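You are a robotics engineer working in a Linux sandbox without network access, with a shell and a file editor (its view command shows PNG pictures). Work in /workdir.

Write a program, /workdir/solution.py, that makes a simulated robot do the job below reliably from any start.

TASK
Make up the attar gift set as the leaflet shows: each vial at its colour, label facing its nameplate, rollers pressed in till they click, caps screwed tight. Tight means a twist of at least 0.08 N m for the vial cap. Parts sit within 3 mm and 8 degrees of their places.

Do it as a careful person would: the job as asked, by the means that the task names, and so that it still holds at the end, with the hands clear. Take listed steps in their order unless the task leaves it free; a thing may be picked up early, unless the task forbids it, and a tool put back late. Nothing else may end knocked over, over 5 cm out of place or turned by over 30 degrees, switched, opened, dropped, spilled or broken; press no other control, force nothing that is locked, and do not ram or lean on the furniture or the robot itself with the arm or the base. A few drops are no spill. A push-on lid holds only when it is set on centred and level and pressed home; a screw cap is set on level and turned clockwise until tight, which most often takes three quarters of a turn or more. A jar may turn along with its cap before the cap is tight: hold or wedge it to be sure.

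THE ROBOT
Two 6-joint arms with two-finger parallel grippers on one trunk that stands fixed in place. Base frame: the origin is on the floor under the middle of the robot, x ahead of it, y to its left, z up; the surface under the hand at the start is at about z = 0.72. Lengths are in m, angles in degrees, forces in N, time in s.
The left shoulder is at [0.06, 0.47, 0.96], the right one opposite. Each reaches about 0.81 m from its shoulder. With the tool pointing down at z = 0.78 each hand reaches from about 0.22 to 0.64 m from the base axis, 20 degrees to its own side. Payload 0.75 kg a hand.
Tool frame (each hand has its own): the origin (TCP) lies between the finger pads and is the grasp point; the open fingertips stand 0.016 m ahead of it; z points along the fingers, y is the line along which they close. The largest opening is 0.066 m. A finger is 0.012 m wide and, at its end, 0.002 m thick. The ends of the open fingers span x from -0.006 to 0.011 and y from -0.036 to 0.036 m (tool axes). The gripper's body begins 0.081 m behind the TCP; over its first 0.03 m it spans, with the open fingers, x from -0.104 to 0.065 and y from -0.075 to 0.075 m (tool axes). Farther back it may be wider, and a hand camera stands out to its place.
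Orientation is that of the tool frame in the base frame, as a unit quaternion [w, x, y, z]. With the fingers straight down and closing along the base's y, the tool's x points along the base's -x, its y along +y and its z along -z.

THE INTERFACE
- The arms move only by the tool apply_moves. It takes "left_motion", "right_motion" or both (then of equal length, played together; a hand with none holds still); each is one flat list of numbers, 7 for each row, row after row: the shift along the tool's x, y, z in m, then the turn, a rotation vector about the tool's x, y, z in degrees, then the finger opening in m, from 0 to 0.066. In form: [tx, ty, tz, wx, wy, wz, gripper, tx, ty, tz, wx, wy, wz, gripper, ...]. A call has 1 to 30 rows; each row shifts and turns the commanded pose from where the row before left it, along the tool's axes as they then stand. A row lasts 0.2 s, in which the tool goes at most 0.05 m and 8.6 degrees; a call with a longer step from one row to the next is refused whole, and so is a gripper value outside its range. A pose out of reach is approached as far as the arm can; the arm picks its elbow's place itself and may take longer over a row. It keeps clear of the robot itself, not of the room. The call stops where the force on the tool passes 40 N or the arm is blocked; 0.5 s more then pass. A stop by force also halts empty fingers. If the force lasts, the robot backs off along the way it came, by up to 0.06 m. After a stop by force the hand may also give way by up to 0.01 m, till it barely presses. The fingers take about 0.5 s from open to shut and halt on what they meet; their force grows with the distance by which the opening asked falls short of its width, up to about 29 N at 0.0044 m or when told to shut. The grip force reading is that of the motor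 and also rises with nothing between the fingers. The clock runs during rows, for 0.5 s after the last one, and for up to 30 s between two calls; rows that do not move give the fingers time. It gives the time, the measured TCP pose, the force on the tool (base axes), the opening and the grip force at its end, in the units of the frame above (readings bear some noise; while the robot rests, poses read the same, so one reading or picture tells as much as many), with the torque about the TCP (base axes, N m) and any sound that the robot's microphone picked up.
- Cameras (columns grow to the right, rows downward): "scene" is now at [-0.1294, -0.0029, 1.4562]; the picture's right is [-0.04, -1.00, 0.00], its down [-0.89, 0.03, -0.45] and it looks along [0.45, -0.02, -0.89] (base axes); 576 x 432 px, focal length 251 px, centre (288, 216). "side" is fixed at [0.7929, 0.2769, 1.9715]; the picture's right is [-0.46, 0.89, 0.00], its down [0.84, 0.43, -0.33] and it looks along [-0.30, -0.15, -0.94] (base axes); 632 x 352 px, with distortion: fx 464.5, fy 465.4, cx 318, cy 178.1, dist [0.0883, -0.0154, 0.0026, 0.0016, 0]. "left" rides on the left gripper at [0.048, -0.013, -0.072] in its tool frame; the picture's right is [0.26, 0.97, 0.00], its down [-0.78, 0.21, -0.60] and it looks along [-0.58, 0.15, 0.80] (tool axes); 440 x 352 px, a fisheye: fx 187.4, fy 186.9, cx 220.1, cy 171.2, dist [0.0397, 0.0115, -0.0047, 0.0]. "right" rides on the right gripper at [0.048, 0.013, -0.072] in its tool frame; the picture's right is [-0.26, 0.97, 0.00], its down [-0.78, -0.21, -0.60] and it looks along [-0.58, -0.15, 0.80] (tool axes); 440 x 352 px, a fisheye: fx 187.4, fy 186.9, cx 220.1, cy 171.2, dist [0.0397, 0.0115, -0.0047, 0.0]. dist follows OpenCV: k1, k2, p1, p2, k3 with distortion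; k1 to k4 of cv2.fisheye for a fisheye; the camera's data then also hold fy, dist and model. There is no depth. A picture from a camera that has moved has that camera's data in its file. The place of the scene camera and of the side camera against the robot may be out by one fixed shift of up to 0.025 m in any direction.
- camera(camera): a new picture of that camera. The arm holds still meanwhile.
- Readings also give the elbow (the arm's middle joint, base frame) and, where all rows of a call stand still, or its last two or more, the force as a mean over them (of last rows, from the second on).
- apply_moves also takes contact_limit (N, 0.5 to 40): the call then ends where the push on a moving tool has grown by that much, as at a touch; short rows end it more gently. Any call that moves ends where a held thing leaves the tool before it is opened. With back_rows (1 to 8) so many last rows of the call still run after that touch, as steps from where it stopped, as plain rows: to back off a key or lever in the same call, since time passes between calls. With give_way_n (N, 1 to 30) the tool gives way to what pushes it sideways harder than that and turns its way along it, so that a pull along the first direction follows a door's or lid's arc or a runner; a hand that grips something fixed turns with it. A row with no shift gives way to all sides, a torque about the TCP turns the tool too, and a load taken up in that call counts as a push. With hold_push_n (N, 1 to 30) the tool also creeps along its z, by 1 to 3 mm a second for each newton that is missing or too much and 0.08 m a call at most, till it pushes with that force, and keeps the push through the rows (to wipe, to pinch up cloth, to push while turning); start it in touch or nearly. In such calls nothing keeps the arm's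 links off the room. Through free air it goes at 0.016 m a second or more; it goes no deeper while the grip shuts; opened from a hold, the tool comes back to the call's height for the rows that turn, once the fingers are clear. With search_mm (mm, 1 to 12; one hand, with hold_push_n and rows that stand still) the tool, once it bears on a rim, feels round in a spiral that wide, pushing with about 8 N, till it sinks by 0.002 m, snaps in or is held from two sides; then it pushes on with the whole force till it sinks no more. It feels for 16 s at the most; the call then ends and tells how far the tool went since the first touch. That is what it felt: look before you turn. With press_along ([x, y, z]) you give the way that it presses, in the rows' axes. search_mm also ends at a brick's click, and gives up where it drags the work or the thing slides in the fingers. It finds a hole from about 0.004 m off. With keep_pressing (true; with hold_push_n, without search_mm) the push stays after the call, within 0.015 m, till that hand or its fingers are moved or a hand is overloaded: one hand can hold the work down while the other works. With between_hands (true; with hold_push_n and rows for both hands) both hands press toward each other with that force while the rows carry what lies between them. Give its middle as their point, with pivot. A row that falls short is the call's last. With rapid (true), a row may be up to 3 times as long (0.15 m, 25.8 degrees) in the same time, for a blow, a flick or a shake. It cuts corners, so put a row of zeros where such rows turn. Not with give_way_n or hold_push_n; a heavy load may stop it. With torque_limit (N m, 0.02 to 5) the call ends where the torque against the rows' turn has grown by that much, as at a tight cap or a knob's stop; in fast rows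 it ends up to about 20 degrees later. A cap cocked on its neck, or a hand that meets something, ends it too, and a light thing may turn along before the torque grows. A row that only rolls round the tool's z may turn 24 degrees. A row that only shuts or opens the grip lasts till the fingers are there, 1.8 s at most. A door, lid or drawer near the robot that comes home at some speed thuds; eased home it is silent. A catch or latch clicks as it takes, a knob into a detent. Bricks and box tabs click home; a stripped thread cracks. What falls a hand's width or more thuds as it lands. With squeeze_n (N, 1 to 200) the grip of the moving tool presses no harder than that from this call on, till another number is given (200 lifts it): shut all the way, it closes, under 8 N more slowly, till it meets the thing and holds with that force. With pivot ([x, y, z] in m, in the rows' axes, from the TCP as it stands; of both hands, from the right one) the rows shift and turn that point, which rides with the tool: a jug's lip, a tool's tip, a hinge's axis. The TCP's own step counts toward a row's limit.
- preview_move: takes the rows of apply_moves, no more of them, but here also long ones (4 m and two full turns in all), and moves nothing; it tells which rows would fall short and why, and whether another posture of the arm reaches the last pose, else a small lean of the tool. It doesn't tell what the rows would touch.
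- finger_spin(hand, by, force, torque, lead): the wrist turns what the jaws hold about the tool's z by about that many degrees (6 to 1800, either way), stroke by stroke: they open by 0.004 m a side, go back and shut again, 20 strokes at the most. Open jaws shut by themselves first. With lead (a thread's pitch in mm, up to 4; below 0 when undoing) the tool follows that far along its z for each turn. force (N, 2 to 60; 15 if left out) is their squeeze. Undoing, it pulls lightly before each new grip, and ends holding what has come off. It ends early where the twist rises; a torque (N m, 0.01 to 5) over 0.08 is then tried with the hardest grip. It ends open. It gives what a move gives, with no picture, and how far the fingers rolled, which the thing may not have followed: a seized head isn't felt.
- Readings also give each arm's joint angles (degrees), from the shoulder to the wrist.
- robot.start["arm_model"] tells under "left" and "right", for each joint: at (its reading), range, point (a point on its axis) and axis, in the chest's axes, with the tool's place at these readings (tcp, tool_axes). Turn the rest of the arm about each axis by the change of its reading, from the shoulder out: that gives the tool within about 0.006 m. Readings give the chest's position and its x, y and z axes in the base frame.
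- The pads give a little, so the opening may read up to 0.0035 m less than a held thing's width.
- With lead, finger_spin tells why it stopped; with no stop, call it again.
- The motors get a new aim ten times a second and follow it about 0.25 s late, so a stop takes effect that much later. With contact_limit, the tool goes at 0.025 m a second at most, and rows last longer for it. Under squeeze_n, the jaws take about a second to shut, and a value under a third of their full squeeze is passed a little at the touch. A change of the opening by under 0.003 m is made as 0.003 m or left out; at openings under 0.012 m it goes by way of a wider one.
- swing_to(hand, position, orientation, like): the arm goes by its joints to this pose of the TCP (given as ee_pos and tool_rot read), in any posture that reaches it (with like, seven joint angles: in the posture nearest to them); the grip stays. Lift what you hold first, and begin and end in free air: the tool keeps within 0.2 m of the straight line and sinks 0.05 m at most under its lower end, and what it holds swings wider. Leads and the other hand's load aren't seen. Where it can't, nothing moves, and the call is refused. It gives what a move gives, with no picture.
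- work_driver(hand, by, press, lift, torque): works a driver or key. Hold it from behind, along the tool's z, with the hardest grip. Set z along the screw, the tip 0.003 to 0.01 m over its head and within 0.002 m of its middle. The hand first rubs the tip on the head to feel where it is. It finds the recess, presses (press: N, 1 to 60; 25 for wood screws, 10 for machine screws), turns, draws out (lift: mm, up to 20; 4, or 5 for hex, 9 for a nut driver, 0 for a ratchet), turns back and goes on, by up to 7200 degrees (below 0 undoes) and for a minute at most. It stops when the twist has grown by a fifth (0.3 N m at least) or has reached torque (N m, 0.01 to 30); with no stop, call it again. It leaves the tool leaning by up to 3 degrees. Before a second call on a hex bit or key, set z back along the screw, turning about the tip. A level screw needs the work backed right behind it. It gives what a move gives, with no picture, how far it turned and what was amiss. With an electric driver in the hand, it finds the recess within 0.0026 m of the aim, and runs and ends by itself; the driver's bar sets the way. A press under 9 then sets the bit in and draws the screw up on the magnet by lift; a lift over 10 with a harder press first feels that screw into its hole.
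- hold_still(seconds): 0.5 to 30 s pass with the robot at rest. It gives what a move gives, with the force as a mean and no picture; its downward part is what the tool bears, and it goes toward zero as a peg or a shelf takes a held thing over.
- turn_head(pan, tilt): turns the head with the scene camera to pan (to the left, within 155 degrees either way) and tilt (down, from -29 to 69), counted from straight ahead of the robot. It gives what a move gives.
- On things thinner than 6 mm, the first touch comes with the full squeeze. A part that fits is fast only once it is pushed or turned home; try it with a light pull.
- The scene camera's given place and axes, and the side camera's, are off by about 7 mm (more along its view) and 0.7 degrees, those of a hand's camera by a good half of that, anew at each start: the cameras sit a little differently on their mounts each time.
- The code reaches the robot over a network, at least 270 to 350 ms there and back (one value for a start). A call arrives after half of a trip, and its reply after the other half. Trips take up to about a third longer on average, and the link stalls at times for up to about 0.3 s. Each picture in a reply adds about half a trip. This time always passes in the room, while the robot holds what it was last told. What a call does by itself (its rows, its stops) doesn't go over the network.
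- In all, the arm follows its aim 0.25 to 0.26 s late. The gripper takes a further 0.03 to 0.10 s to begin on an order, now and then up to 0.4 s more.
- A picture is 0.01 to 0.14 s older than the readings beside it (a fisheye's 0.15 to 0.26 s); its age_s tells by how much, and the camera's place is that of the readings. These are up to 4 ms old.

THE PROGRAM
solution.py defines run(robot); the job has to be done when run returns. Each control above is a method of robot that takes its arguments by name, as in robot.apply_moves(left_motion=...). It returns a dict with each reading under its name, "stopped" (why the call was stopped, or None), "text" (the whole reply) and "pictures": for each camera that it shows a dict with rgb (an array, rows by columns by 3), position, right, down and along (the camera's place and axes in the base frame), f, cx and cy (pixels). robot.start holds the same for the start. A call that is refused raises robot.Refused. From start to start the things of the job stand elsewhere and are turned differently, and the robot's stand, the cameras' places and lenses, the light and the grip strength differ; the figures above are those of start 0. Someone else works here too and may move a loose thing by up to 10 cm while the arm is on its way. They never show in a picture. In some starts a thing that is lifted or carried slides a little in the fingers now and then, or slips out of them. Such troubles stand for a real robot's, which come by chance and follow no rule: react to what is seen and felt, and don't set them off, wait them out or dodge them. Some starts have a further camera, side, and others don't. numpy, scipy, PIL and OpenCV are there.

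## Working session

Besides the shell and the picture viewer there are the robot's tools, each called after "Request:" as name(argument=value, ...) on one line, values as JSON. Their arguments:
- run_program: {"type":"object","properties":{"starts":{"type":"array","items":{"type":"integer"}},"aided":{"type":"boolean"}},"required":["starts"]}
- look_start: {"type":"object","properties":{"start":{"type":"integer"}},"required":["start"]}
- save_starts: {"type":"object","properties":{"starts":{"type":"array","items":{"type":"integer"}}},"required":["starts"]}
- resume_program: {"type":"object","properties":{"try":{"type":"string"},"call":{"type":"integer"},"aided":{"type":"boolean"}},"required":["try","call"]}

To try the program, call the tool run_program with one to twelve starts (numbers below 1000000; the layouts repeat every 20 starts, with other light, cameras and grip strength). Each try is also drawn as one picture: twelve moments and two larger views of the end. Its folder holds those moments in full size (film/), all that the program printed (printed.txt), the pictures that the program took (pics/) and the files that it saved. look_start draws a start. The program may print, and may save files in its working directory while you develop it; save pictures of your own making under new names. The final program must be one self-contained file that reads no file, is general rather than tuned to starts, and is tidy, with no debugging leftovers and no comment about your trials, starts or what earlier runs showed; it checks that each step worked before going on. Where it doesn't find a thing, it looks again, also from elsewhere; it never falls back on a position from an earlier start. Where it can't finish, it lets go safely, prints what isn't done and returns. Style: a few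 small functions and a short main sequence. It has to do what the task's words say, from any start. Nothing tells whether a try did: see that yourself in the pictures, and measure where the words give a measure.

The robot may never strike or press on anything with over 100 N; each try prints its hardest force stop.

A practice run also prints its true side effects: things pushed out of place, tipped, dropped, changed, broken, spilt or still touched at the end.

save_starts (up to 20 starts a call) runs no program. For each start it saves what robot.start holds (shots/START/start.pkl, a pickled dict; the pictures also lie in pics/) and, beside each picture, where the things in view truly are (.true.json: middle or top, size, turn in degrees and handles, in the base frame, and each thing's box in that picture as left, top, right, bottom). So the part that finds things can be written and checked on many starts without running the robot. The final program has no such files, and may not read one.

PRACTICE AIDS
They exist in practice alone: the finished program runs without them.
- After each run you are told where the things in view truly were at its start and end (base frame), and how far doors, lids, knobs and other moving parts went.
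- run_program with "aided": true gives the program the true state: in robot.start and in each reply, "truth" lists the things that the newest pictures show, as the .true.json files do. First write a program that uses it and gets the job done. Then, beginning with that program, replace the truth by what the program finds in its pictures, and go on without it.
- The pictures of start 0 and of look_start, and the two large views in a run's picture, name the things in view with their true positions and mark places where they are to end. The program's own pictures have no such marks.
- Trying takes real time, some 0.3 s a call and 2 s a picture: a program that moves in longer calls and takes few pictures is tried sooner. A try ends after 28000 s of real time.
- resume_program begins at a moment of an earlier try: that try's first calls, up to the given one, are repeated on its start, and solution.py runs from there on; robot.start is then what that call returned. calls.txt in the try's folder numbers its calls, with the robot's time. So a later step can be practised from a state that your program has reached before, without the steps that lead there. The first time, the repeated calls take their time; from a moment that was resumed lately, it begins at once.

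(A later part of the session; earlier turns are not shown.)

```bash
cd /workdir && cat src/f_bench.py src/g_plan.py
```

```text
# ---------------------------------------------------------------- what is where on the table
CELL = 0.002
MAP = np.moveaxis(np.mgrid[0.19:0.72:CELL, -0.46:0.52:CELL, TABLE + 0.01:1:1][..., 0], 0, -1)
RING = lathe((8, 0), (8, 10))[::6]
VIAL_FOOT, NECK_TOP = -0.016, 0.044


def table_map(pictures, height):
    """The colours so high above the table, as most pictures agree on them; black where none shows it."""
    layers, points = [], MAP + (height - 0.01) * UP
    for picture in pictures:
        sight, at = points - picture.eye, picture.pixels(points)
        distance = np.linalg.norm(sight, axis=2)
        shown = (lookup(picture.free, at) > 0.99) & (distance < 0.45) & (sight[..., 2] < -0.53 * distance)
        layers.append(np.ma.array(lookup(picture.light, at), mask=np.dstack([~shown] * 3)))
    return np.ma.median(np.ma.array(layers), 0).filled(0).astype(np.float32)


def broad(mask, size):
    """The areas of a mask that are at least so many cells across, small holes aside."""
    closed = cv2.morphologyEx(mask.astype(np.uint8), cv2.MORPH_CLOSE, np.ones((3, 3)))
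    return cv2.morphologyEx(closed, cv2.MORPH_OPEN, np.ones((size, size)))


def find_leaflet(colours):
    """The leaflet as an obstacle, from the line of its white foot."""
    white = broad(colours[..., 0] > 1.45, 7) * (MAP[..., 0] > 0.58)
    _, label, stats, _ = cv2.connectedComponentsWithStats(white)
    if len(stats) < 2 or stats[1:, cv2.CC_STAT_WIDTH].max() < 60:
        return leaflet_block(0.66)
    white = label == 1 + stats[1:, cv2.CC_STAT_WIDTH].argmax()
    columns = np.flatnonzero(white.any(0))
    x, y = MAP[white.argmax(0)[columns], columns, :2].T
    slope, foot = theilslopes(x, y, method="joint")[:2]
    return leaflet_block(foot - 0.005, -np.arctan(slope), (y[-1] / MM - 460, y[0] / MM + 460))


def find_front(colours):
    """The x of the table's front edge."""
    rows = np.median(colours[:70, (MAP[0, :, 1] > -0.05) & (MAP[0, :, 1] < 0.35)], 1)
    return MAP[1 + np.argmax(np.diff(cv2.blur(rows[:, 2] / (rows[:, 0] + 0.1), (1, 3))[:, 0])), 0, 0]


def find_clutter(odd):
    """Broad flat things, such as the rack, as obstacles."""
    blocks = []
    for contour in cv2.findContours(broad(odd, 15), cv2.RETR_EXTERNAL, cv2.CHAIN_APPROX_SIMPLE)[0]:
        centre, size, angle = cv2.minAreaRect(contour[:, 0, ::-1].astype(np.float32))
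        half = np.array(size) * CELL / MM / 2
        if half.max() > 35:
            T = level_pose(*(MAP[0, 0, :2] + np.array(centre) * CELL), angle * DEG, TABLE)
            blocks.append(block(T, (-half[0], half[0]), (-half[1], half[1]), (0, 15)))
    return blocks


def likeness(colours, kind):
    """How much each cell of the map looks like the middle of such a part, from 0 to 1."""
    red, green, blue = np.moveaxis(colours + 0.005, -1, 0)
    if kind is ROLLER:
        around = cv2.morphologyEx(blue, cv2.MORPH_OPEN, np.ones((13, 13)))
        return cv2.GaussianBlur(np.clip(blue - np.maximum(around, 0.75), 0, 0.6) / 0.6, (0, 0), 1.5)
    like = {"cap": (blue < 0.17 * red) & (green > 0.25 * red) & (red > 0.35), "khus": green > 1.2 * red,
            "rose": (green < 0.42 * red) & (blue > 0.65 * green) & (red > 0.2),
            "jasmine": (blue < 0.45 * green) & (green > 0.45 * red) & (red > 0.3)}[kind.name].astype(np.float32)
    return 1.3 * (cv2.GaussianBlur(like, (0, 0), 3) - cv2.blur(like, (31, 31)))


def best_pictures(pictures, spot, count):
    """The nearest pictures that show a spot from above."""
    shown = [p for p in pictures if p.sample(p.free, spot + RING).min() > 0.99 and unit(spot - p.eye)[2] < -0.5]
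    return sorted(shown, key=lambda p: np.linalg.norm(p.eye - spot))[:count]


def find_parts(pictures, colours, where):
    """The parts that the map suggests and the pictures bear out, the surest first."""
    parts, kept, higher = [], [], table_map(pictures, 0.033)
    for kind in VIALS + [CAP, ROLLER]:
        like = (likeness(colours, kind) + likeness(higher if kind in VIALS else colours, kind)) / 2 * where
        peaks = (like > 0.2) & (like >= cv2.dilate(like, np.ones((9, 9))))
        for spot in MAP[peaks][np.argsort(-like[peaks])][:8]:
            near = best_pictures(pictures, spot, 3)
            parts += fit_anyhow(near, kind, spot)[:1] if near else []
    for part in sorted(parts, key=lambda part: (part.kind is ROLLER) - part.score):
        apart = all(np.linalg.norm((part.middle - other.middle)[:2]) > 0.016 for other in kept)
        if apart and part.score > (0.65 if part.kind is CAP else 0.38):
            kept.append(part)
    return kept


def part_block(part):
    r, length = part.kind.radius / MM + 1, part.kind.length / MM
    return block(part.pose, (-r, r), (-r, r), (-1, length + 1), 0 if part.kind in VIALS else 4)


class Bench:
    """The arms, and where the stand, the loose parts and the obstacles were last seen."""

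    def __init__(self, robot):
        self.arms = [Arm(robot, "left"), Arm(robot, "right")]
        self.stand, self.parts, self.room, self.front = None, [], list(UNEXPLORED), 0.2
        self.built = {vial: [] for vial in VIALS}

    def use(self, arm):
        """Gets the other arm out of the way."""
        for other in self.arms:
            if other is not arm:
                park(other)
        return arm

    def nearest(self, point):
        return min(self.arms, key=lambda arm: np.linalg.norm(point - SHOULDER[arm.hand]))

    def loose(self, kind):
        parts = [part for part in self.parts if part.kind is kind]
        if not parts:
            raise Trouble(f"no loose {kind.name} is in sight")
        return max(parts, key=lambda part: part.score)

    def pocket(self, vial, height=0.0):
        return self.stand @ pose((POCKET_X[vial.name] * MM, 0, height))

    def blocks(self, *without):
        """The obstacles on the table, without the given parts or vials in the stand."""
        blocks = self.room + [part_block(part) for part in self.parts if part not in without]
        for vial, built in self.built.items():
            if built and vial not in without:
                blocks += [block(self.pocket(vial), (-13, 13), (-13, 13), (0, 32)),
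                           block(self.pocket(vial), (-12, 12), (-12, 12), (20, (45, 59, 72)[len(built) - 1]), 6)]
        return blocks + ([] if self in without else [block(self.stand, (-88, 88), (-36, 36), (-24, 0))])

    def survey(self):
        """Looks the whole table over with both hand cameras."""
        pictures = []
        for arm in self.arms:
            self.use(arm)
            for x, y in ((0.32, 0.36), (0.55, 0.36), (0.55, 0.2), (0.55, 0.04), (0.32, 0.04), (0.32, 0.2)):
                target = np.array([x, y if arm.hand == "left" else -0.85 * y, TABLE])
                pictures.append(look_at(arm, target, (0.25,), UNEXPLORED, lambda sight: -3 * sight[2]))
        self.read_table(pictures)

    def read_table(self, pictures):
        def beside(blocks, margin):
            return clearance(MAP[..., None, :], blocks) > margin

        colours = table_map(pictures, 0.01)
        self.front, self.room, self.parts = find_front(colours), [PLATFORM, find_leaflet(colours)], []
        table = (MAP[..., 0] > self.front) & beside(self.blocks(), 0.005)
        self.room += find_clutter(table & ((colours.min(2) < 0.6 * colours.max(2)) | (colours.min(2) > 1.5)))
        self.parts = find_parts(pictures, colours, table & beside(self.room, 0.001) & (MAP[..., 1] > -0.41))

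    def inspect(self, part):
        """Looks at a part from close by until its pose is sure; returns the pictures."""
        arm, pictures = self.use(self.nearest(part.middle)), []
        arm.opening, wanted = OPEN, UP
        for _ in range(7):
            def dislike(sight):
                again = max([sight @ unit(p.eye - part.middle) for p in pictures], default=0)
                return 8 * max(again - 0.85, 0) - 2 * min(sight @ wanted, 0.65 + 0.3 * wanted[2])

            pictures.append(look_at(arm, part.middle, (0.135, 0.165, 0.2), self.blocks() + [slab(0)], dislike))
            if len(pictures) < 2:
                continue
            best, *others = fit_anyhow(pictures, part.kind, part.middle)
            if best.score < (0.35 if len(pictures) < 4 else 0.5):
                break
            part.pose, part.score = best.pose, best.score
            marks = [sum(mark_seen(p, part.kind, best.pose @ twin) for p in pictures) for twin in part.kind.twins]
            order = np.argsort(marks)[::-1]
            part.pose, wanted = best.pose @ part.kind.twins[order[0]], UP
            if len(order) > 1 and marks[order[0]] - marks[order[1]] < 0.8:
                sides = [(best.pose @ part.kind.twins[k])[:3, :3] @ part.kind.mark_side for k in order[:2]]
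                wanted = min(sides, key=lambda side: max(side @ unit(p.eye - part.middle) for p in pictures) - side[2])
            elif part.kind is ROLLER and max(abs(unit(p.eye - part.middle) @ best.pose[:3, 1]) for p in pictures) < 0.5 and len(pictures) < 5:
                wanted = best.pose[:3, 1] * np.sign(best.pose[:3, 1] @ (SHOULDER[arm.hand] - part.middle))
            elif best.score > max([0.45] + [other.score + 0.12 for other in others if not alike(best, other)]):
                return pictures
        self.parts.remove(part)
        raise Trouble(f"the {part.kind.name} is not where it was seen")
# ---------------------------------------------------------------- choosing grasps and places
HOVER = 0.045 * UP


@dataclass(eq=False)
class Grasp:
    """The tool's pose in a thing's frame, and the thing's width between the pads."""
    pose: np.ndarray
    width: float
    dislike: float

    @property
    def opening(self):
        return self.width + 0.016


def grasps(point, width, depth, pitches, best_pitch=0, arounds=(0,), rolls=(0, 180), dislike=0.0):
    """Grasps that have a point so deep behind the fingertips; all in mm and degrees."""
    return [Grasp(pose(np.array(point) * MM, rot_z(around * DEG) @ rot_y(np.pi - pitch * DEG) @ rot_z(roll * DEG))
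                  @ pose((-2.5 * MM, 0, (depth - 16) * MM)), width * MM, dislike + min(((pitch - best_pitch) / 30) ** 2, 3))
            for around in arounds for pitch in pitches for roll in rolls]


GRASPS = {vial: grasps((0, 0, 38), 24, 8, (0, 10, 20, 30, 42, 55, 70, 90), arounds=(0, 90, 180, 270)) for vial in VIALS}
GRASPS[ROLLER] = (grasps((0, 0, 12), 14, 3.8, (45, 55, 65, 75, 90, 105, 120), 65)
                  + grasps((0, 0, 10.2), 20.5, 3.8, (90,), 90, rolls=(90, 270), dislike=5))
GRASPS[CAP] = (grasps((0, 0, 20), 22.4, 7, (0, 30, 45, 60, 75, 90, 105, 120), 45)
               + grasps((0, 0, 15), 30, 8.5, (90,), 90, rolls=(90, 270), dislike=6))
LEANS = (-24, -16, -8, 0, 8, 16, 24)
STAND_GRASPS = ([grasp for x in (-28, 28) for grasp in grasps((x, 0, -4), 30.5, 7, LEANS, arounds=(90,))]
                + [grasp for x in (-56, 0, 56) for y in (-24.3, 24.3)
                   for grasp in grasps((x, y, -4), 23.3, 7, LEANS, dislike=3 + abs(x) / 10)])


def beyond(excess, scale):
    return (np.maximum(excess, 0) / scale) ** 2


def strain(arm, T, opening, blocks):
    """How awkward it is to come down to a tool pose; infinite where it cannot be done."""
    q = reachable(arm.hand, T) if abs(T[2, 1]) < 0.1 and T[2, 2] < -0.2 else None
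    if q is None or reachable(arm.hand, shifted(T, HOVER)) is None:
        return np.inf
    fingers = clearance(apply(T, finger_points(opening)), blocks)
    body = clearance(body_points(arm.hand, q), blocks + [slab(0)])
    if fingers < 0.002 or body < 0.008:
        return np.inf
    return (beyond(60 - q[2] / DEG, 15) + beyond(28 - q[4] / DEG, 10) + (q[3] / DEG / 130) ** 2
            + beyond(abs(q[5]) / DEG - 140, 15) + beyond(0.009 - fingers, 0.004) + beyond(0.025 - body, 0.012))


def stances(kind, T):
    """The poses that are all the same to a round part."""
    return [T] if kind in VIALS else [T @ level_pose(0, 0, turn * DEG) for turn in range(0, 360, 15)]


def easiest(arm, poses, grasp, blocks):
    """The least strain of holding a thing in one of some poses, and that pose."""
    return min(((strain(arm, T @ grasp.pose, grasp.opening, blocks), T) for T in poses), key=lambda pair: pair[0])


def holds(bench, kind, T, blocks):
    """The cost and the thing's pose for each arm and grasp that can hold a part at T."""
    found = {(arm, grasp): easiest(arm, stances(kind, T), grasp, blocks) for arm in bench.arms for grasp in GRASPS[kind]}
    return {way: (cost + way[1].dislike / 2, T) for way, (cost, T) in found.items() if cost < np.inf}


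def free_spots(bench, blocks):
    spots = np.mgrid[0.27:0.46:0.06, -0.3:0.36:0.06, TABLE + 0.01:1:1].reshape(3, -1).T
    return spots[(spots[:, 0] > bench.front + 0.045) & (clearance(spots[:, None], blocks) > 0.04)]


def resting_poses(kind, spot, fallen):
    """The poses in which a part may be put down at a spot."""
    rests = [kind.rests["lying"] @ twin for twin in (kind.twins if kind in VIALS and fallen else [pose()] * (kind not in VIALS))]
    rests += [kind.rests["upright"]] * (kind is not ROLLER)
    return [level_pose(*spot[:2], yaw * DEG, TABLE) @ rest for rest in rests for yaw in range(0, 360, 30)]


@dataclass
class Carry:
    cost: float
    arm: Arm = None
    grasp: Grasp = None
    start: np.ndarray = None
    end: np.ndarray = None
    final: bool = False


def cheapest(ways, T, blocks, limit):
    """Of the given holds, the one that costs least if it has to hold the part at T as well."""
    best = limit, None
    for (arm, grasp), (cost, _) in sorted(ways.items(), key=lambda item: item[1][0]):
        if cost < best[0]:
            cost += grasp.dislike / 2 + strain(arm, T @ grasp.pose, grasp.opening, blocks)
            best = (cost, (arm, grasp)) if cost < best[0] else best
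    return best


def plan_carry(bench, part, goal, goal_blocks):
    """The next carry of a part: to its goal if that is easy, else to a place where it can be grasped anew."""
    blocks, best = bench.blocks(part), Carry(100)
    places = {way: hold for way, hold in holds(bench, part.kind, goal, goal_blocks).items()
              if part.kind in VIALS or way[1].pose[2, 0] > -0.01}
    for skew in (0, 18 * DEG, -18 * DEG):
        picks = holds(bench, part.kind, turned(part.pose, part.middle, skew * UP), blocks)
        if picks:
            break
    for way in picks:
        if not skew and way in places and picks[way][0] + places[way][0] < best.cost:
            best = Carry(picks[way][0] + places[way][0], *way, picks[way][1], places[way][1], True)
    for spot in free_spots(bench, blocks):
        detour = 3 + 2 * np.linalg.norm(spot - goal[:3, 3]) + 2 * np.linalg.norm(spot - part.middle)
        for T in resting_poses(part.kind, spot, part.pose[2, 2] < 0.5):
            first, way = cheapest(picks, T, blocks, best.cost - detour)
            second, onward = cheapest(places, T, blocks, best.cost - detour - first)
            if way and onward:
                best = Carry(detour + first + second, *way, picks[way][1], T)
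    if best.arm is None:
        raise Trouble(f"the {part.kind.name} cannot be brought to its place")
    return best


def stand_dislike(bench, T, blocks):
    """How badly a pose of the stand suits both arms' work at its pockets."""
    pockets = apply(T, [(x * MM, 0, 0) for x in POCKET_X.values()])
    left, right = (np.linalg.norm((pockets - SHOULDER[hand])[:, :2], axis=1) for hand in ("left", "right"))
    reach = beyond(np.minimum(left, right).max() - 0.545, 0.012) + beyond(right - 0.57, 0.04).sum() + beyond(left - 0.6, 0.06).sum()
    points = apply(T, STAND_POINTS)
    return reach + beyond(0.03 - clearance(points, blocks), 0.01) + beyond(bench.front + 0.025 - points[:, 0].min(), 0.008)


def plan_stand(bench):
    """A carry that brings the stand where the arms can work on it, or None if it is best left where it is."""
    blocks, now = bench.blocks(bench), bench.stand
    picks = {(arm, grasp): grasp.dislike + strain(arm, now @ grasp.pose, grasp.opening, blocks)
             for arm in bench.arms for grasp in STAND_GRASPS}
    picks = sorted([(cost, way) for way, cost in picks.items() if cost < np.inf], key=lambda pick: pick[0])
    goals = [level_pose(x, y, heading(now[:, 0]) + turn * DEG, STAND_TOP) for x in np.arange(0.28, 0.47, 0.015)
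             for y in np.arange(-0.15, 0.16, 0.015) for turn in range(-90, 91, 15)]
    goals = [(stand_dislike(bench, T, blocks) + np.linalg.norm(to_vector(inverse(now) @ T) * [8, 8, 0, 0, 0, 1]), T)
             for T in goals if clearance(apply(T, STAND_POINTS), blocks) > 0.008]
    best = Carry(stand_dislike(bench, now, blocks) - 2)
    for dislike, T in sorted(goals, key=lambda goal: goal[0])[:400]:
        for cost, (arm, grasp) in picks:
            if dislike + cost < best.cost:
                total = dislike + cost + strain(arm, T @ grasp.pose, grasp.opening, blocks)
                best = Carry(total, arm, grasp, now, T, True) if total < best.cost else best
    return best if best.arm else None
```

```bash
cd /workdir && cat src/h_hands.py src/i_steps.py harness.py exp.py
```

```text
# ---------------------------------------------------------------- taking, carrying and setting down
PADS = np.array([0.0025, 0, 0.01])
SQUEEZE = 25


def move(arm, T, stride=0.012, touching=False):
    if not arm.line(T, stride, touching):
        raise Trouble("the hand was stopped or lost what it held")


def come_above(bench, arm, T):
    travel(bench.use(arm), shifted(T, HOVER), bench.blocks() + [slab(0)])


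def lower(arm, T):
    """Comes down to a pose where it may touch something, lining up just above it."""
    move(arm, shifted(T, 0.004 * UP))
    arm.settle(shifted(T, 0.004 * UP), PADS, level=0.8 * MM, height=0.8 * MM, tries=8)
    move(arm, T, touching=True)


def take(arm, part, T, grasp):
    """Takes a part whose pose is T from the hand's place above it, and lifts it."""
    lower(arm, T @ grasp.pose)
    arm.grip(0, SQUEEZE)
    if abs(arm.gap - grasp.width) > 0.004:
        let_go(arm)
        raise Trouble(f"the fingers missed the {part.kind.name}")
    along_pads = to_vector(inverse(arm.tool @ pose(PADS)) @ T @ grasp.pose @ pose(PADS)) * [1, 0, 1, 0, 1, 0]
    arm.part, arm.held = part, pose(PADS) @ from_vector(along_pads) @ inverse(grasp.pose @ pose(PADS))
    move(arm, shifted(arm.tool, 0.8 * HOVER))


def let_go(arm):
    """Eases the grip, so that a part can settle between the fingers, then opens and rises."""
    width = arm.gap
    for room in (0.004, 0.016):
        arm.grip(min(width + room, OPEN))
    arm.part = None
    arm.line(shifted(arm.tool, HOVER))


def set_down(bench, arm, T, blocks):
    tool = T @ inverse(arm.held)
    travel(arm, shifted(tool, 0.8 * HOVER), blocks + [slab(0)])
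    lower(arm, shifted(tool, -0.5 * MM * UP))
    let_go(arm)


def find_in_hand(arm, picture, pieces, reaches):
    """The held part's pose against the tool as the hand's picture shows it, and how well that fits."""
    pieces = [(apply(arm.held, corners) - PADS, step, solid) for corners, step, solid in pieces]
    fit = fit_outline([picture], pieces, arm.tool @ pose(PADS), (0.5, 0.3, 0.15, 0.7, 3, 0.7), reaches)
    return inverse(arm.tool) @ fit.pose @ pose(-PADS) @ arm.held, fit.score


def pick_up(bench, part, carry):
    """Looks once more from above the part, and takes it."""
    arm, grasp = carry.arm, carry.grasp
    arm.opening = grasp.opening
    come_above(bench, arm, carry.start @ grasp.pose)
    base = pose((*part.middle[:2], TABLE))
    again = fit_resting([arm.look()], part.kind, inverse(base) @ part.pose, base, 4)
    if again.score < 0.25:
        raise Trouble(f"the {part.kind.name} has been moved")
    bench.parts.remove(part)
    take(arm, part, again.pose @ inverse(part.pose) @ carry.start, grasp)


def fetch(bench, kind, vial, height):
    """Takes a loose part so that it can go to a height over the vial's pocket, setting it down on the way if need be.

    Returns the arm and the part's pose at that goal, turned to suit the grasp.
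    """
    part = bench.loose(kind)
    for _ in range(4):
        bench.inspect(part)
        carry = plan_carry(bench, part, bench.pocket(vial, height), bench.blocks(part, vial))
        pick_up(bench, part, carry)
        if carry.final:
            return carry.arm, carry.end
        set_down(bench, carry.arm, carry.end, bench.blocks())
        part.pose = carry.end
        bench.parts.append(part)
    raise Trouble(f"the {kind.name} could not be grasped the right way")


def tilt_in(arm, rim):
    """Brings the held vial into its pocket corner first; returns how deep it got.

    rim is the vial's pose with its bottom level with the stand's top. The low corner is dipped
    into the pocket, slid into the pocket's corner and led down along it; then the vial comes upright.
    """
    corner = np.sign(apply(inverse(rim), SHOULDER[arm.hand])) * [0.012, 0.012, 0]
    pivot, tip = apply(rim, corner), apply(arm.held, corner)
    out = unit(pivot - rim[:3, 3])
    tilted = turned(rim, pivot, np.cross(UP, out) * 11 * DEG) @ inverse(arm.held)

    def depth():
        return pivot[2] - apply(arm.tool, tip)[2]

    def go(T, aside, down):
        there = apply(arm.tool, tip) + aside * out - down * UP
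        move(arm, shifted(T, there - apply(T, tip)), 0.004, touching=True)
        trace(arm, arm.held, corner, pivot, out)

    start = shifted(tilted, 0.004 * UP - 0.003 * out)
    move(arm, start)
    arm.settle(start, tip, level=0.7 * MM, tries=10)
    go(tilted, 0, 0.0045 - depth())
    for _ in range(3):
        go(tilted, 0.007, 0.001)
        go(tilted, 0.0007, 0.011 - depth())
        if depth() > 0.008:
            go(rim @ inverse(arm.held), -0.0007, 0.0175 - depth())
            break
    return rim[2, 3] - (arm.tool @ arm.held)[2, 3]


def ease_down(arm, rim, heights, enough):
    """Lowers the held part onto a neck by way of some heights; tries around the aim until it gets low enough."""
    bottom = arm.held[:3, 3]
    for aside in np.array([(0, 0, 0), (1, 0, 0), (-1, 0, 0), (0, 1, 0), (0, -1, 0), (1, 1, 0), (-1, -1, 0), (1, -1, 0), (-1, 1, 0)]):
        for count, height in enumerate(heights):
            T = shifted(rim, rim[:3, :3] @ aside * 0.0014 + height * UP) @ inverse(arm.held)
            move(arm, T, 0.006, touching=count > 0)
            arm.settle(T, bottom, level=(0.7 if count else 0.5) * MM, height=0.9 * MM, tries=3 if count else 10)
            trace(arm, arm.held, np.zeros(3), rim[:3, 3], rim[:3, 0])
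        if apply(arm.tool, bottom)[2] - rim[2, 3] < enough:
            return
    raise Trouble(f"the {arm.part.kind.name} does not find the neck")
# ---------------------------------------------------------------- the steps of the job
def fit_stand(bench, arm, picture, least=0.5):
    """Renews the stand's pose from a near picture."""
    hiding = [apply(bench.pocket(vial), box((-13, 13), (-13, 13), (0, 45))) for vial, built in bench.built.items() if built]
    hiding += [apply(arm.tool @ arm.held, 1.15 * arm.part.kind.hull)] if arm.part else []
    fit = fit_outline([picture], STAND, bench.stand, (4, 4, 0.5, 0.3, 0.3, 3), (7, 5, 3, 2, 2), hiding)
    if fit.score < least or fit.count < 50:
        raise Trouble("the stand is not where it was seen")
    bench.stand = level_pose(*fit.pose[:2, 3], heading(fit.pose[:, 0]), STAND_TOP)


def look_at_stand(bench, arm):
    picture = look_at(bench.use(arm), bench.stand[:3, 3], (0.17, 0.2, 0.24), bench.blocks() + [slab(0)], lambda sight: -2 * sight[2])
    fit_stand(bench, arm, picture)


def place_stand(bench):
    """Brings the stand to where the hands reach straight down to its pockets."""
    carry = plan_stand(bench)
    if carry:
        arm, grasp = carry.arm, carry.grasp
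        look_at_stand(bench, arm)
        arm.opening = grasp.width + 0.013
        come_above(bench, arm, bench.stand @ grasp.pose)
        fit_stand(bench, arm, arm.look())
        take(arm, Part(STAND_KIND, bench.stand), bench.stand, grasp)
        bench.stand = carry.end
        set_down(bench, arm, carry.end, bench.blocks(bench))
        look_at_stand(bench, arm)


def seat_vial(bench, vial):
    arm, goal = fetch(bench, vial, vial, -0.003)
    part = arm.part
    arm.held, score = find_in_hand(arm, arm.look(), vial.pieces, (6, 4, 3, 2, 2))
    for _ in range(3):
        travel(arm, bench.pocket(vial, 0.022) @ inverse(arm.held), bench.blocks() + [slab(0)])
        picture = arm.look()
        fit_stand(bench, arm, picture, 0.4)
        if min(score, find_in_hand(arm, picture, vial.pieces, (2, 2))[1] + 0.1) < 0.4:
            raise Trouble(f"the {vial.name} vial has shifted in the fingers")
        if tilt_in(arm, bench.pocket(vial)) > 0.012:
            let_go(arm)
            bench.built[vial].append(part)
            return
        move(arm, shifted(arm.tool, 0.025 * UP))
    raise Trouble(f"the {vial.name} vial does not go into its pocket")


def find_on_axis(picture, pieces, T, reaches=(4, 3, 2, 2), spread=1.0):
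    fit = fit_outline([picture], pieces, T, (spread, spread, 0.2, 0.1, 0.1, 0.1), reaches)
    return shifted(T, (fit.pose - T)[:3, 3] * [1, 1, 0]), fit.score


def sight_neck(bench, arm, vial, goal, pieces, height):
    """Stops short of the neck with the held part, and finds the neck and the part in one picture."""
    kind, tool = arm.part.kind, goal @ inverse(arm.held)
    ahead = unit((tool[:3, 2] + 0.1 * tool[:3, 0]) * [1, 1, 0])
    travel(arm, shifted(tool, 0.028 * UP - (3 * kind.radius + 0.022) * ahead), bench.blocks() + [slab(0)])
    picture = arm.look()
    PICS[-1].update(tag='hover', held=arm.held, kind=kind.name, k=VIALS.index(vial))
    fit_stand(bench, arm, picture, 0.3)
    PICS[-1].update(stand=bench.stand)
    find_in_hand(arm, picture, ROLLER_TOP if kind is ROLLER else kind.pieces, (3, 2, 2))
    neck = find_on_axis(picture, pieces, bench.pocket(vial, height), spread=0.4)[0]
    rim = pose((*neck[:2, 3], STAND_TOP + NECK_TOP), goal[:3, :3])
    move(arm, shifted(rim, 0.022 * UP) @ inverse(arm.held))
    return rim


def upright_hold(bench, vial, height, opening, turns=range(0, 360, 15)):
    """The arm and the tool pose that best bring the fingertips straight down to a height over the vial's rim."""
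    tips = bench.pocket(vial, NECK_TOP + height)[:3, 3]
    poses = [leaning(tips, turn * DEG, 0) @ pose((-2.5 * MM, 0, -0.016)) for turn in turns]
    options = [(strain(arm, T, opening, bench.blocks(vial)), arm, T) for arm in bench.arms for T in poses]
    cost, arm, T = min(options, key=lambda option: option[0])
    if cost == np.inf:
        raise Trouble(f"the {vial.name} vial is out of reach")
    arm.opening = opening
    come_above(bench, arm, T)
    return arm, T


def set_roller(bench, vial):
    arm, goal = fetch(bench, ROLLER, vial, NECK_TOP - 0.004)
    part = arm.part
    rim = sight_neck(bench, arm, vial, goal, NECK, NECK_TOP)
    ease_down(arm, rim, (0.0025, -0.0015, -0.0055), -0.0035)
    let_go(arm)
    bench.built[vial].append(part)


def press_roller(bench, vial):
    arm, T = upright_hold(bench, vial, 0.0135, 0.004)
    picture, loose = arm.look(), bench.pocket(vial, NECK_TOP - 0.0065)
    PICS[-1].update(tag='prepress', stand=bench.stand, k=VIALS.index(vial))
    roller, score = find_on_axis(picture, ROLLER_TOP, loose, spread=1.5)
    if score < 0.4:
        raise Trouble(f"the roller does not stand in the {vial.name} vial")
    lower(arm, shifted(T, (roller - loose)[:3, 3]))
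    arm.sounds = ""
    for _ in range(10):
        if not arm.push(5) or "snap" in arm.sounds or arm.reply[arm.hand + "_contact_force"][2] > 35:
            break
    arm.line(shifted(T, HOVER))
    if "snap" not in arm.sounds:
        raise Trouble(f"the roller did not click into the {vial.name} vial")


def set_cap(bench, vial):
    arm, goal = fetch(bench, CAP, vial, NECK_TOP - 0.004)
    part = arm.part
    rim = sight_neck(bench, arm, vial, goal, ROLLER_TOP, NECK_TOP - 0.008)
    ease_down(arm, rim, (0.0105, 0.006, 0.001, -0.004), 0.003)
    let_go(arm)
    bench.built[vial].append(part)


def recover(bench):
    """Frees the hands and looks everything over again."""
    for arm in bench.arms:
        if arm.tool[2, 3] < TABLE + 0.11:
            arm.line(shifted(arm.tool, 0.03 * UP))
        if arm.part and arm.gap > 0.006:
            ways = {(arm, Grasp(inverse(arm.held), arm.gap, 0)): (0, None)}
            places = [(cheapest(ways, T, bench.blocks(), 100)[0] + 5 * np.linalg.norm(spot - arm.tool[:3, 3]), T)
                      for spot in free_spots(bench, bench.blocks()) for T in resting_poses(arm.part.kind, spot, False)]
            set_down(bench, arm, min(places, key=lambda place: place[0])[1], bench.blocks())
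        arm.part, arm.opening = None, OPEN
    bench.stand = find_stand(bench.use(bench.arms[0]))
    look_at_stand(bench, bench.arms[0])
    bench.survey()


def attempt(bench, step, *args):
    for _ in range(4):
        try:
            return step(bench, *args)
        except Trouble as trouble:
            print(f"{trouble}; looking again")
            recover(bench)
    raise Trouble("gave up")


# ---------------------------------------------------------------- development harness
import pickle, contextlib, traceback, time
np.set_printoptions(precision=2, suppress=True, linewidth=200)
LOG = []
U6 = np.repeat([1e3, 57.296], 3)
class Spy:
    def __init__(s, robot):
        s._r = robot; s.start = robot.start; s.Refused = robot.Refused; s.n = 0; s.truth = {}
    def __getattr__(s, name):
        def call(**kw):
            r = getattr(s._r, name)(**kw); s.n += 1; s.last = r
            extra = [l for l in r['text'].split('\n') if not l.startswith(('t:', 'left_', 'right_', 'chest', 'head', 'left joints', 'right joints'))]
            if name != 'camera' and (extra or r.get('stopped')): print('  [%d %s]' % (s.n, name), r.get('t'), r.get('stopped'), extra)
            LOG.append(('call', s.n, name, kw, {k: v for k, v in r.items() if k != 'pictures'}))
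            return r
        return call
_look = Arm.look
PICS = []
def look(s, tag=''):
    import sys
    p = _look(s); p.tag = tag = tag or sys._getframe(1).f_code.co_name + '<' + sys._getframe(2).f_code.co_name
    shot = s.robot.last['pictures'][s.hand]
    PICS.append(dict(n=s.robot.n, tag=tag, hand=s.hand, shot=shot, pose=p.pose, tool=s.tool, readings=s.readings, gap=s.gap, truth=s.robot.last.get('truth'),
                     tools={a.hand: (a.tool, a.gap) for a in ARMS}))
    return p
Arm.look = look
ARMS = []
_init = Arm.__init__
def init(s, *a):
    _init(s, *a); ARMS.append(s)
Arm.__init__ = init
def run(robot):
    with open('out.txt', 'w') as f, contextlib.redirect_stdout(f):
        try: main(Spy(robot))
        except Exception: traceback.print_exc(file=f)
    pickle.dump(dict(log=LOG, pics=PICS, cal={a.hand: (a.offset, a.mount, a.mount_error) for a in ARMS}), open('log.pkl', 'wb'))
    print(open('out.txt').read()[-600:])
def start_key(robot): return tuple(np.round(np.r_[robot.start['left_ee_pos'], robot.start['right_ee_pos']], 4))
def quat(T): return [float(v) for v in np.roll(Rotation.from_matrix(T[:3, :3]).as_quat(), 1)]
def truths(robot):
    seen = {}
    for t in list(robot.start.get('truth') or []) + [t for p in PICS for t in (p['truth'] or [])]:
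        seen[t['name'], round(t['centre'][0], 2), round(t['centre'][1], 2)] = t
    return list(seen.values())
def calibrated(robot, arms):
    import os
    name = '/workdir/cal/%s.pkl' % '_'.join('%.4f' % v for v in start_key(robot))
    if os.path.exists(name):
        stand, cal, TT = pickle.load(open(name, 'rb'))
        for a in arms: a.offset, a.mount, a.mount_error = cal[a.hand]
        for a in arms[::-1]: park(a)
    else:
        stand, views = calibrate(arms); TT = truths(robot)
        print(np.array([v.error for v in views]))
        pickle.dump((stand, {a.hand: (a.offset, a.mount, a.mount_error) for a in arms}, TT), open('cal_' + os.path.basename(name), 'wb'))
    print('stand', to_vector(stand) * U6, 'calls', robot.n)
    for a in arms: print(a.offset / DEG, a.mount_error * U6)
    t = [t for t in TT if 'stand' in t['name']][0]
    return stand, TT, stand @ inverse(level_pose(*t['centre'][:2], t['yaw'] * DEG, STAND_TOP))
def st(arm,tag,target=None):
    r=arm.reply;h=arm.hand
    print(tag,'n',arm.robot.n,'t',r['t'],'p',arm.tool[:3,3]*1e3,'miss',None if target is None else arm.miss(target)*U6,'gap',arm.gap,'gf',r[h+'_finger_force'],'F',r[h+'_contact_force'],'M',r[h+'_wrist_torque'],'lag',(arm.command-arm.readings)/DEG,'sag',arm.sag/DEG)
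def resync(arm): arm.command=arm.readings+arm.sag
def truth_now(arm,name,near=None,tag=''):
    arm.look(tag); c=[t for t in PICS[-1]['truth'] if name in t['name']]
    if near is not None: c.sort(key=lambda t:np.linalg.norm(np.array(t['centre'][:2])-near[:2]))
    print('   truth',tag,c[:1] and (c[0]['name'],c[0]['centre'],c[0]['yaw'],c[0]['tilt'],c[0]['foot_top_z']))
    return c[0] if c else None
def goto(arm,T,tag,**k):
    arm.line(T);n=arm.robot.n;ok=arm.settle(T,**k);st(arm,tag+' %s/%d'%(ok,arm.robot.n-n),T)
def layout_of(robot):
    for s in range(20):
        if start_key(robot)==tuple(np.round(np.r_[[(st:=pickle.load(open('/workdir/shots/%d/start.pkl'%s,'rb')))['left_ee_pos'],st['right_ee_pos']]].ravel(),4)): return s

def ck_name(r): return 'ck_%s.pkl' % '_'.join('%.4f' % v for v in np.r_[r['t'], r['left_ee_pos'], r['right_ee_pos']])
KINDS = {k.name: k for k in VIALS + [ROLLER, CAP]}
def checkpoint(bench, extra, tag):
    robot = bench.arms[0].robot; robot.hold_still(seconds=0.5)
    extra = dict(extra, n=robot.n + extra.get('n0', 0))
    pk = lambda p: (p.kind.name, p.pose, p.score)
    d = {k: v for k, v in vars(bench).items() if k not in ('arms', 'parts', 'built')}
    pickle.dump((d, [{k: v for k, v in vars(a).items() if k not in ('robot', 'reply', 'part')} for a in bench.arms], [pk(p) for p in bench.parts],
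                 {v.name: [pk(p) for p in b] for v, b in bench.built.items()}, extra), open(ck_name(robot.last), 'wb'))
    print('CHECKPOINT', tag, 'call', robot.n + extra.get('n0', 0), 't', robot.last['t'])
def restore(bench):
    import os
    import glob
    r = bench.arms[0].robot.start; key = lambda n: np.array([float(v) for v in n.split('ck_')[1][:-4].split('_')])
    if r['t'] < 1: return None
    gap, name = min((np.linalg.norm((key(n) - key(ck_name(r))) * [1e-4, 1, 1, 1, 1, 1, 1]), n) for n in glob.glob('/workdir/cal/ck_*'))
    print('restore', gap, name, r['t'])
    d, arms, parts, built, extra = pickle.load(open(name, 'rb')); un = lambda p: Part(KINDS[p[0]], *p[1:])
    vars(bench).update(d); bench.parts = [un(p) for p in parts]; bench.built = {KINDS[k]: [un(p) for p in b] for k, b in built.items()}
    for a, v in zip(bench.arms, arms): vars(a).update(v)
    return extra
def truth_of(name, near):
    c = [t for t in (PICS[-1]['truth'] or []) if name in t['name'] and (name != 'roller' or 'plug' in t['name'])]
    c.sort(key=lambda t: np.linalg.norm(np.array(t['centre']) - near))
    return c[0] if c else None
def compare(tag, name, T, length):
    mid = apply(T, (0, 0, length / 2)); t = truth_of(name, mid)
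    print('   %s %s n%d est %s tilt %.0f yaw %.0f' % (tag, name, PICS[-1]['n'], mid * 1e3, np.arccos(np.clip(T[2, 2], -1, 1)) / DEG, heading(T[:, 0] if T[2, 2] > .7 else T[:, 2]) / DEG),
          t and 'true-est %s tilt %s yaw %s' % ((np.array(t['centre']) - mid) * 1e3, t['tilt'], t['yaw']))
def spy(name, after):
    f = globals()[name]
    def g(*a, **k):
        r = f(*a, **k); after(r, *a, **k); return r
    globals()[name] = g
def show_carry(c, *a):
    if c: g = c.grasp.pose; print('PLAN', a[1].kind.name if len(a) > 1 else 'stand', c.arm.hand, 'final' if c.final else 'stage', 'pitch %.0f cost %.1f' % (np.arccos(np.clip(-g[2, 2], -1, 1)) / DEG, c.cost), 'ends' if abs(g[2, 1]) > .5 else '', c.start[:3, 3], c.end[:3, 3], 'cam z %.2f %.2f' % ((c.start @ g)[2, 0], (c.end @ g)[2, 0]))
spy('plan_carry', show_carry); spy('plan_stand', show_carry)
spy('find_in_hand', lambda r, arm, *a: compare('held', arm.part.kind.name, arm.tool @ r[0], arm.part.kind.length))
spy('fit_stand', lambda r, bench, *a: compare('fit', 'stand', bench.stand, -.024))
_letgo = let_go
def let_go(arm):
    part, T = arm.part, arm.part and arm.tool @ arm.held; _letgo(arm)
    if part and part.kind is not STAND_KIND: arm.look('released'); compare('released', part.kind.name, T, part.kind.length)
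_fo = fit_outline
def fit_outline(*a, **k):
    import sys
    r = _fo(*a, **k); who = sys._getframe(1).f_code.co_name
    if who not in ('fit_resting', 'search_stand', '<listcomp>', 'calibrate') or sys._getframe(2).f_code.co_name == 'pick_up': print('   fit', who, 'score %.2f count %d' % (r.score, r.count), to_vector(inverse(a[2]) @ r.pose) * U6)
    return r
_insp = Bench.inspect
def inspect(s, part, *a):
    r = _insp(s, part, *a); compare('inspected(%d, %.2f)' % (len(r), part.score), part.kind.name, part.pose, part.kind.length); return r
Bench.inspect = inspect
def begin(robot):
    bench = Bench(robot); extra = restore(bench)
    if extra is not None: extra['n0'] = extra.get('n', 0)
    if extra is None:
        bench.stand, TT, fix = calibrated(robot, bench.arms); extra = dict(fix=fix)
        bench.survey(); print('survey', ['%s %.2f %s' % (p.kind.name, p.score, p.middle[:2]) for p in bench.parts], bench.front)
        checkpoint(bench, extra, 'survey')
    return bench, extra

def trace(arm, held, edge, pivot, out):
    d = (apply(arm.tool @ held, edge) - pivot) * 1e3
    print('      n%d edge out %.1f side %.1f z %.1f' % (arm.robot.n, d @ out, d @ np.cross(UP, out), d[2]), 'Fz', arm.reply[arm.hand + '_contact_force'][2])
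def main(robot):
    bench, extra = begin(robot)
    if not bench.built[VIALS[0]]:
        attempt(bench, place_stand)
        for vial in VIALS: attempt(bench, seat_vial, vial)
        checkpoint(bench, extra, 'vials')
    for vial in VIALS:
        attempt(bench, set_roller, vial); press_roller(bench, vial)
    checkpoint(bench, extra, 'rollers')
    for vial in VIALS: attempt(bench, set_cap, vial)
    checkpoint(bench, extra, 'caps')
```

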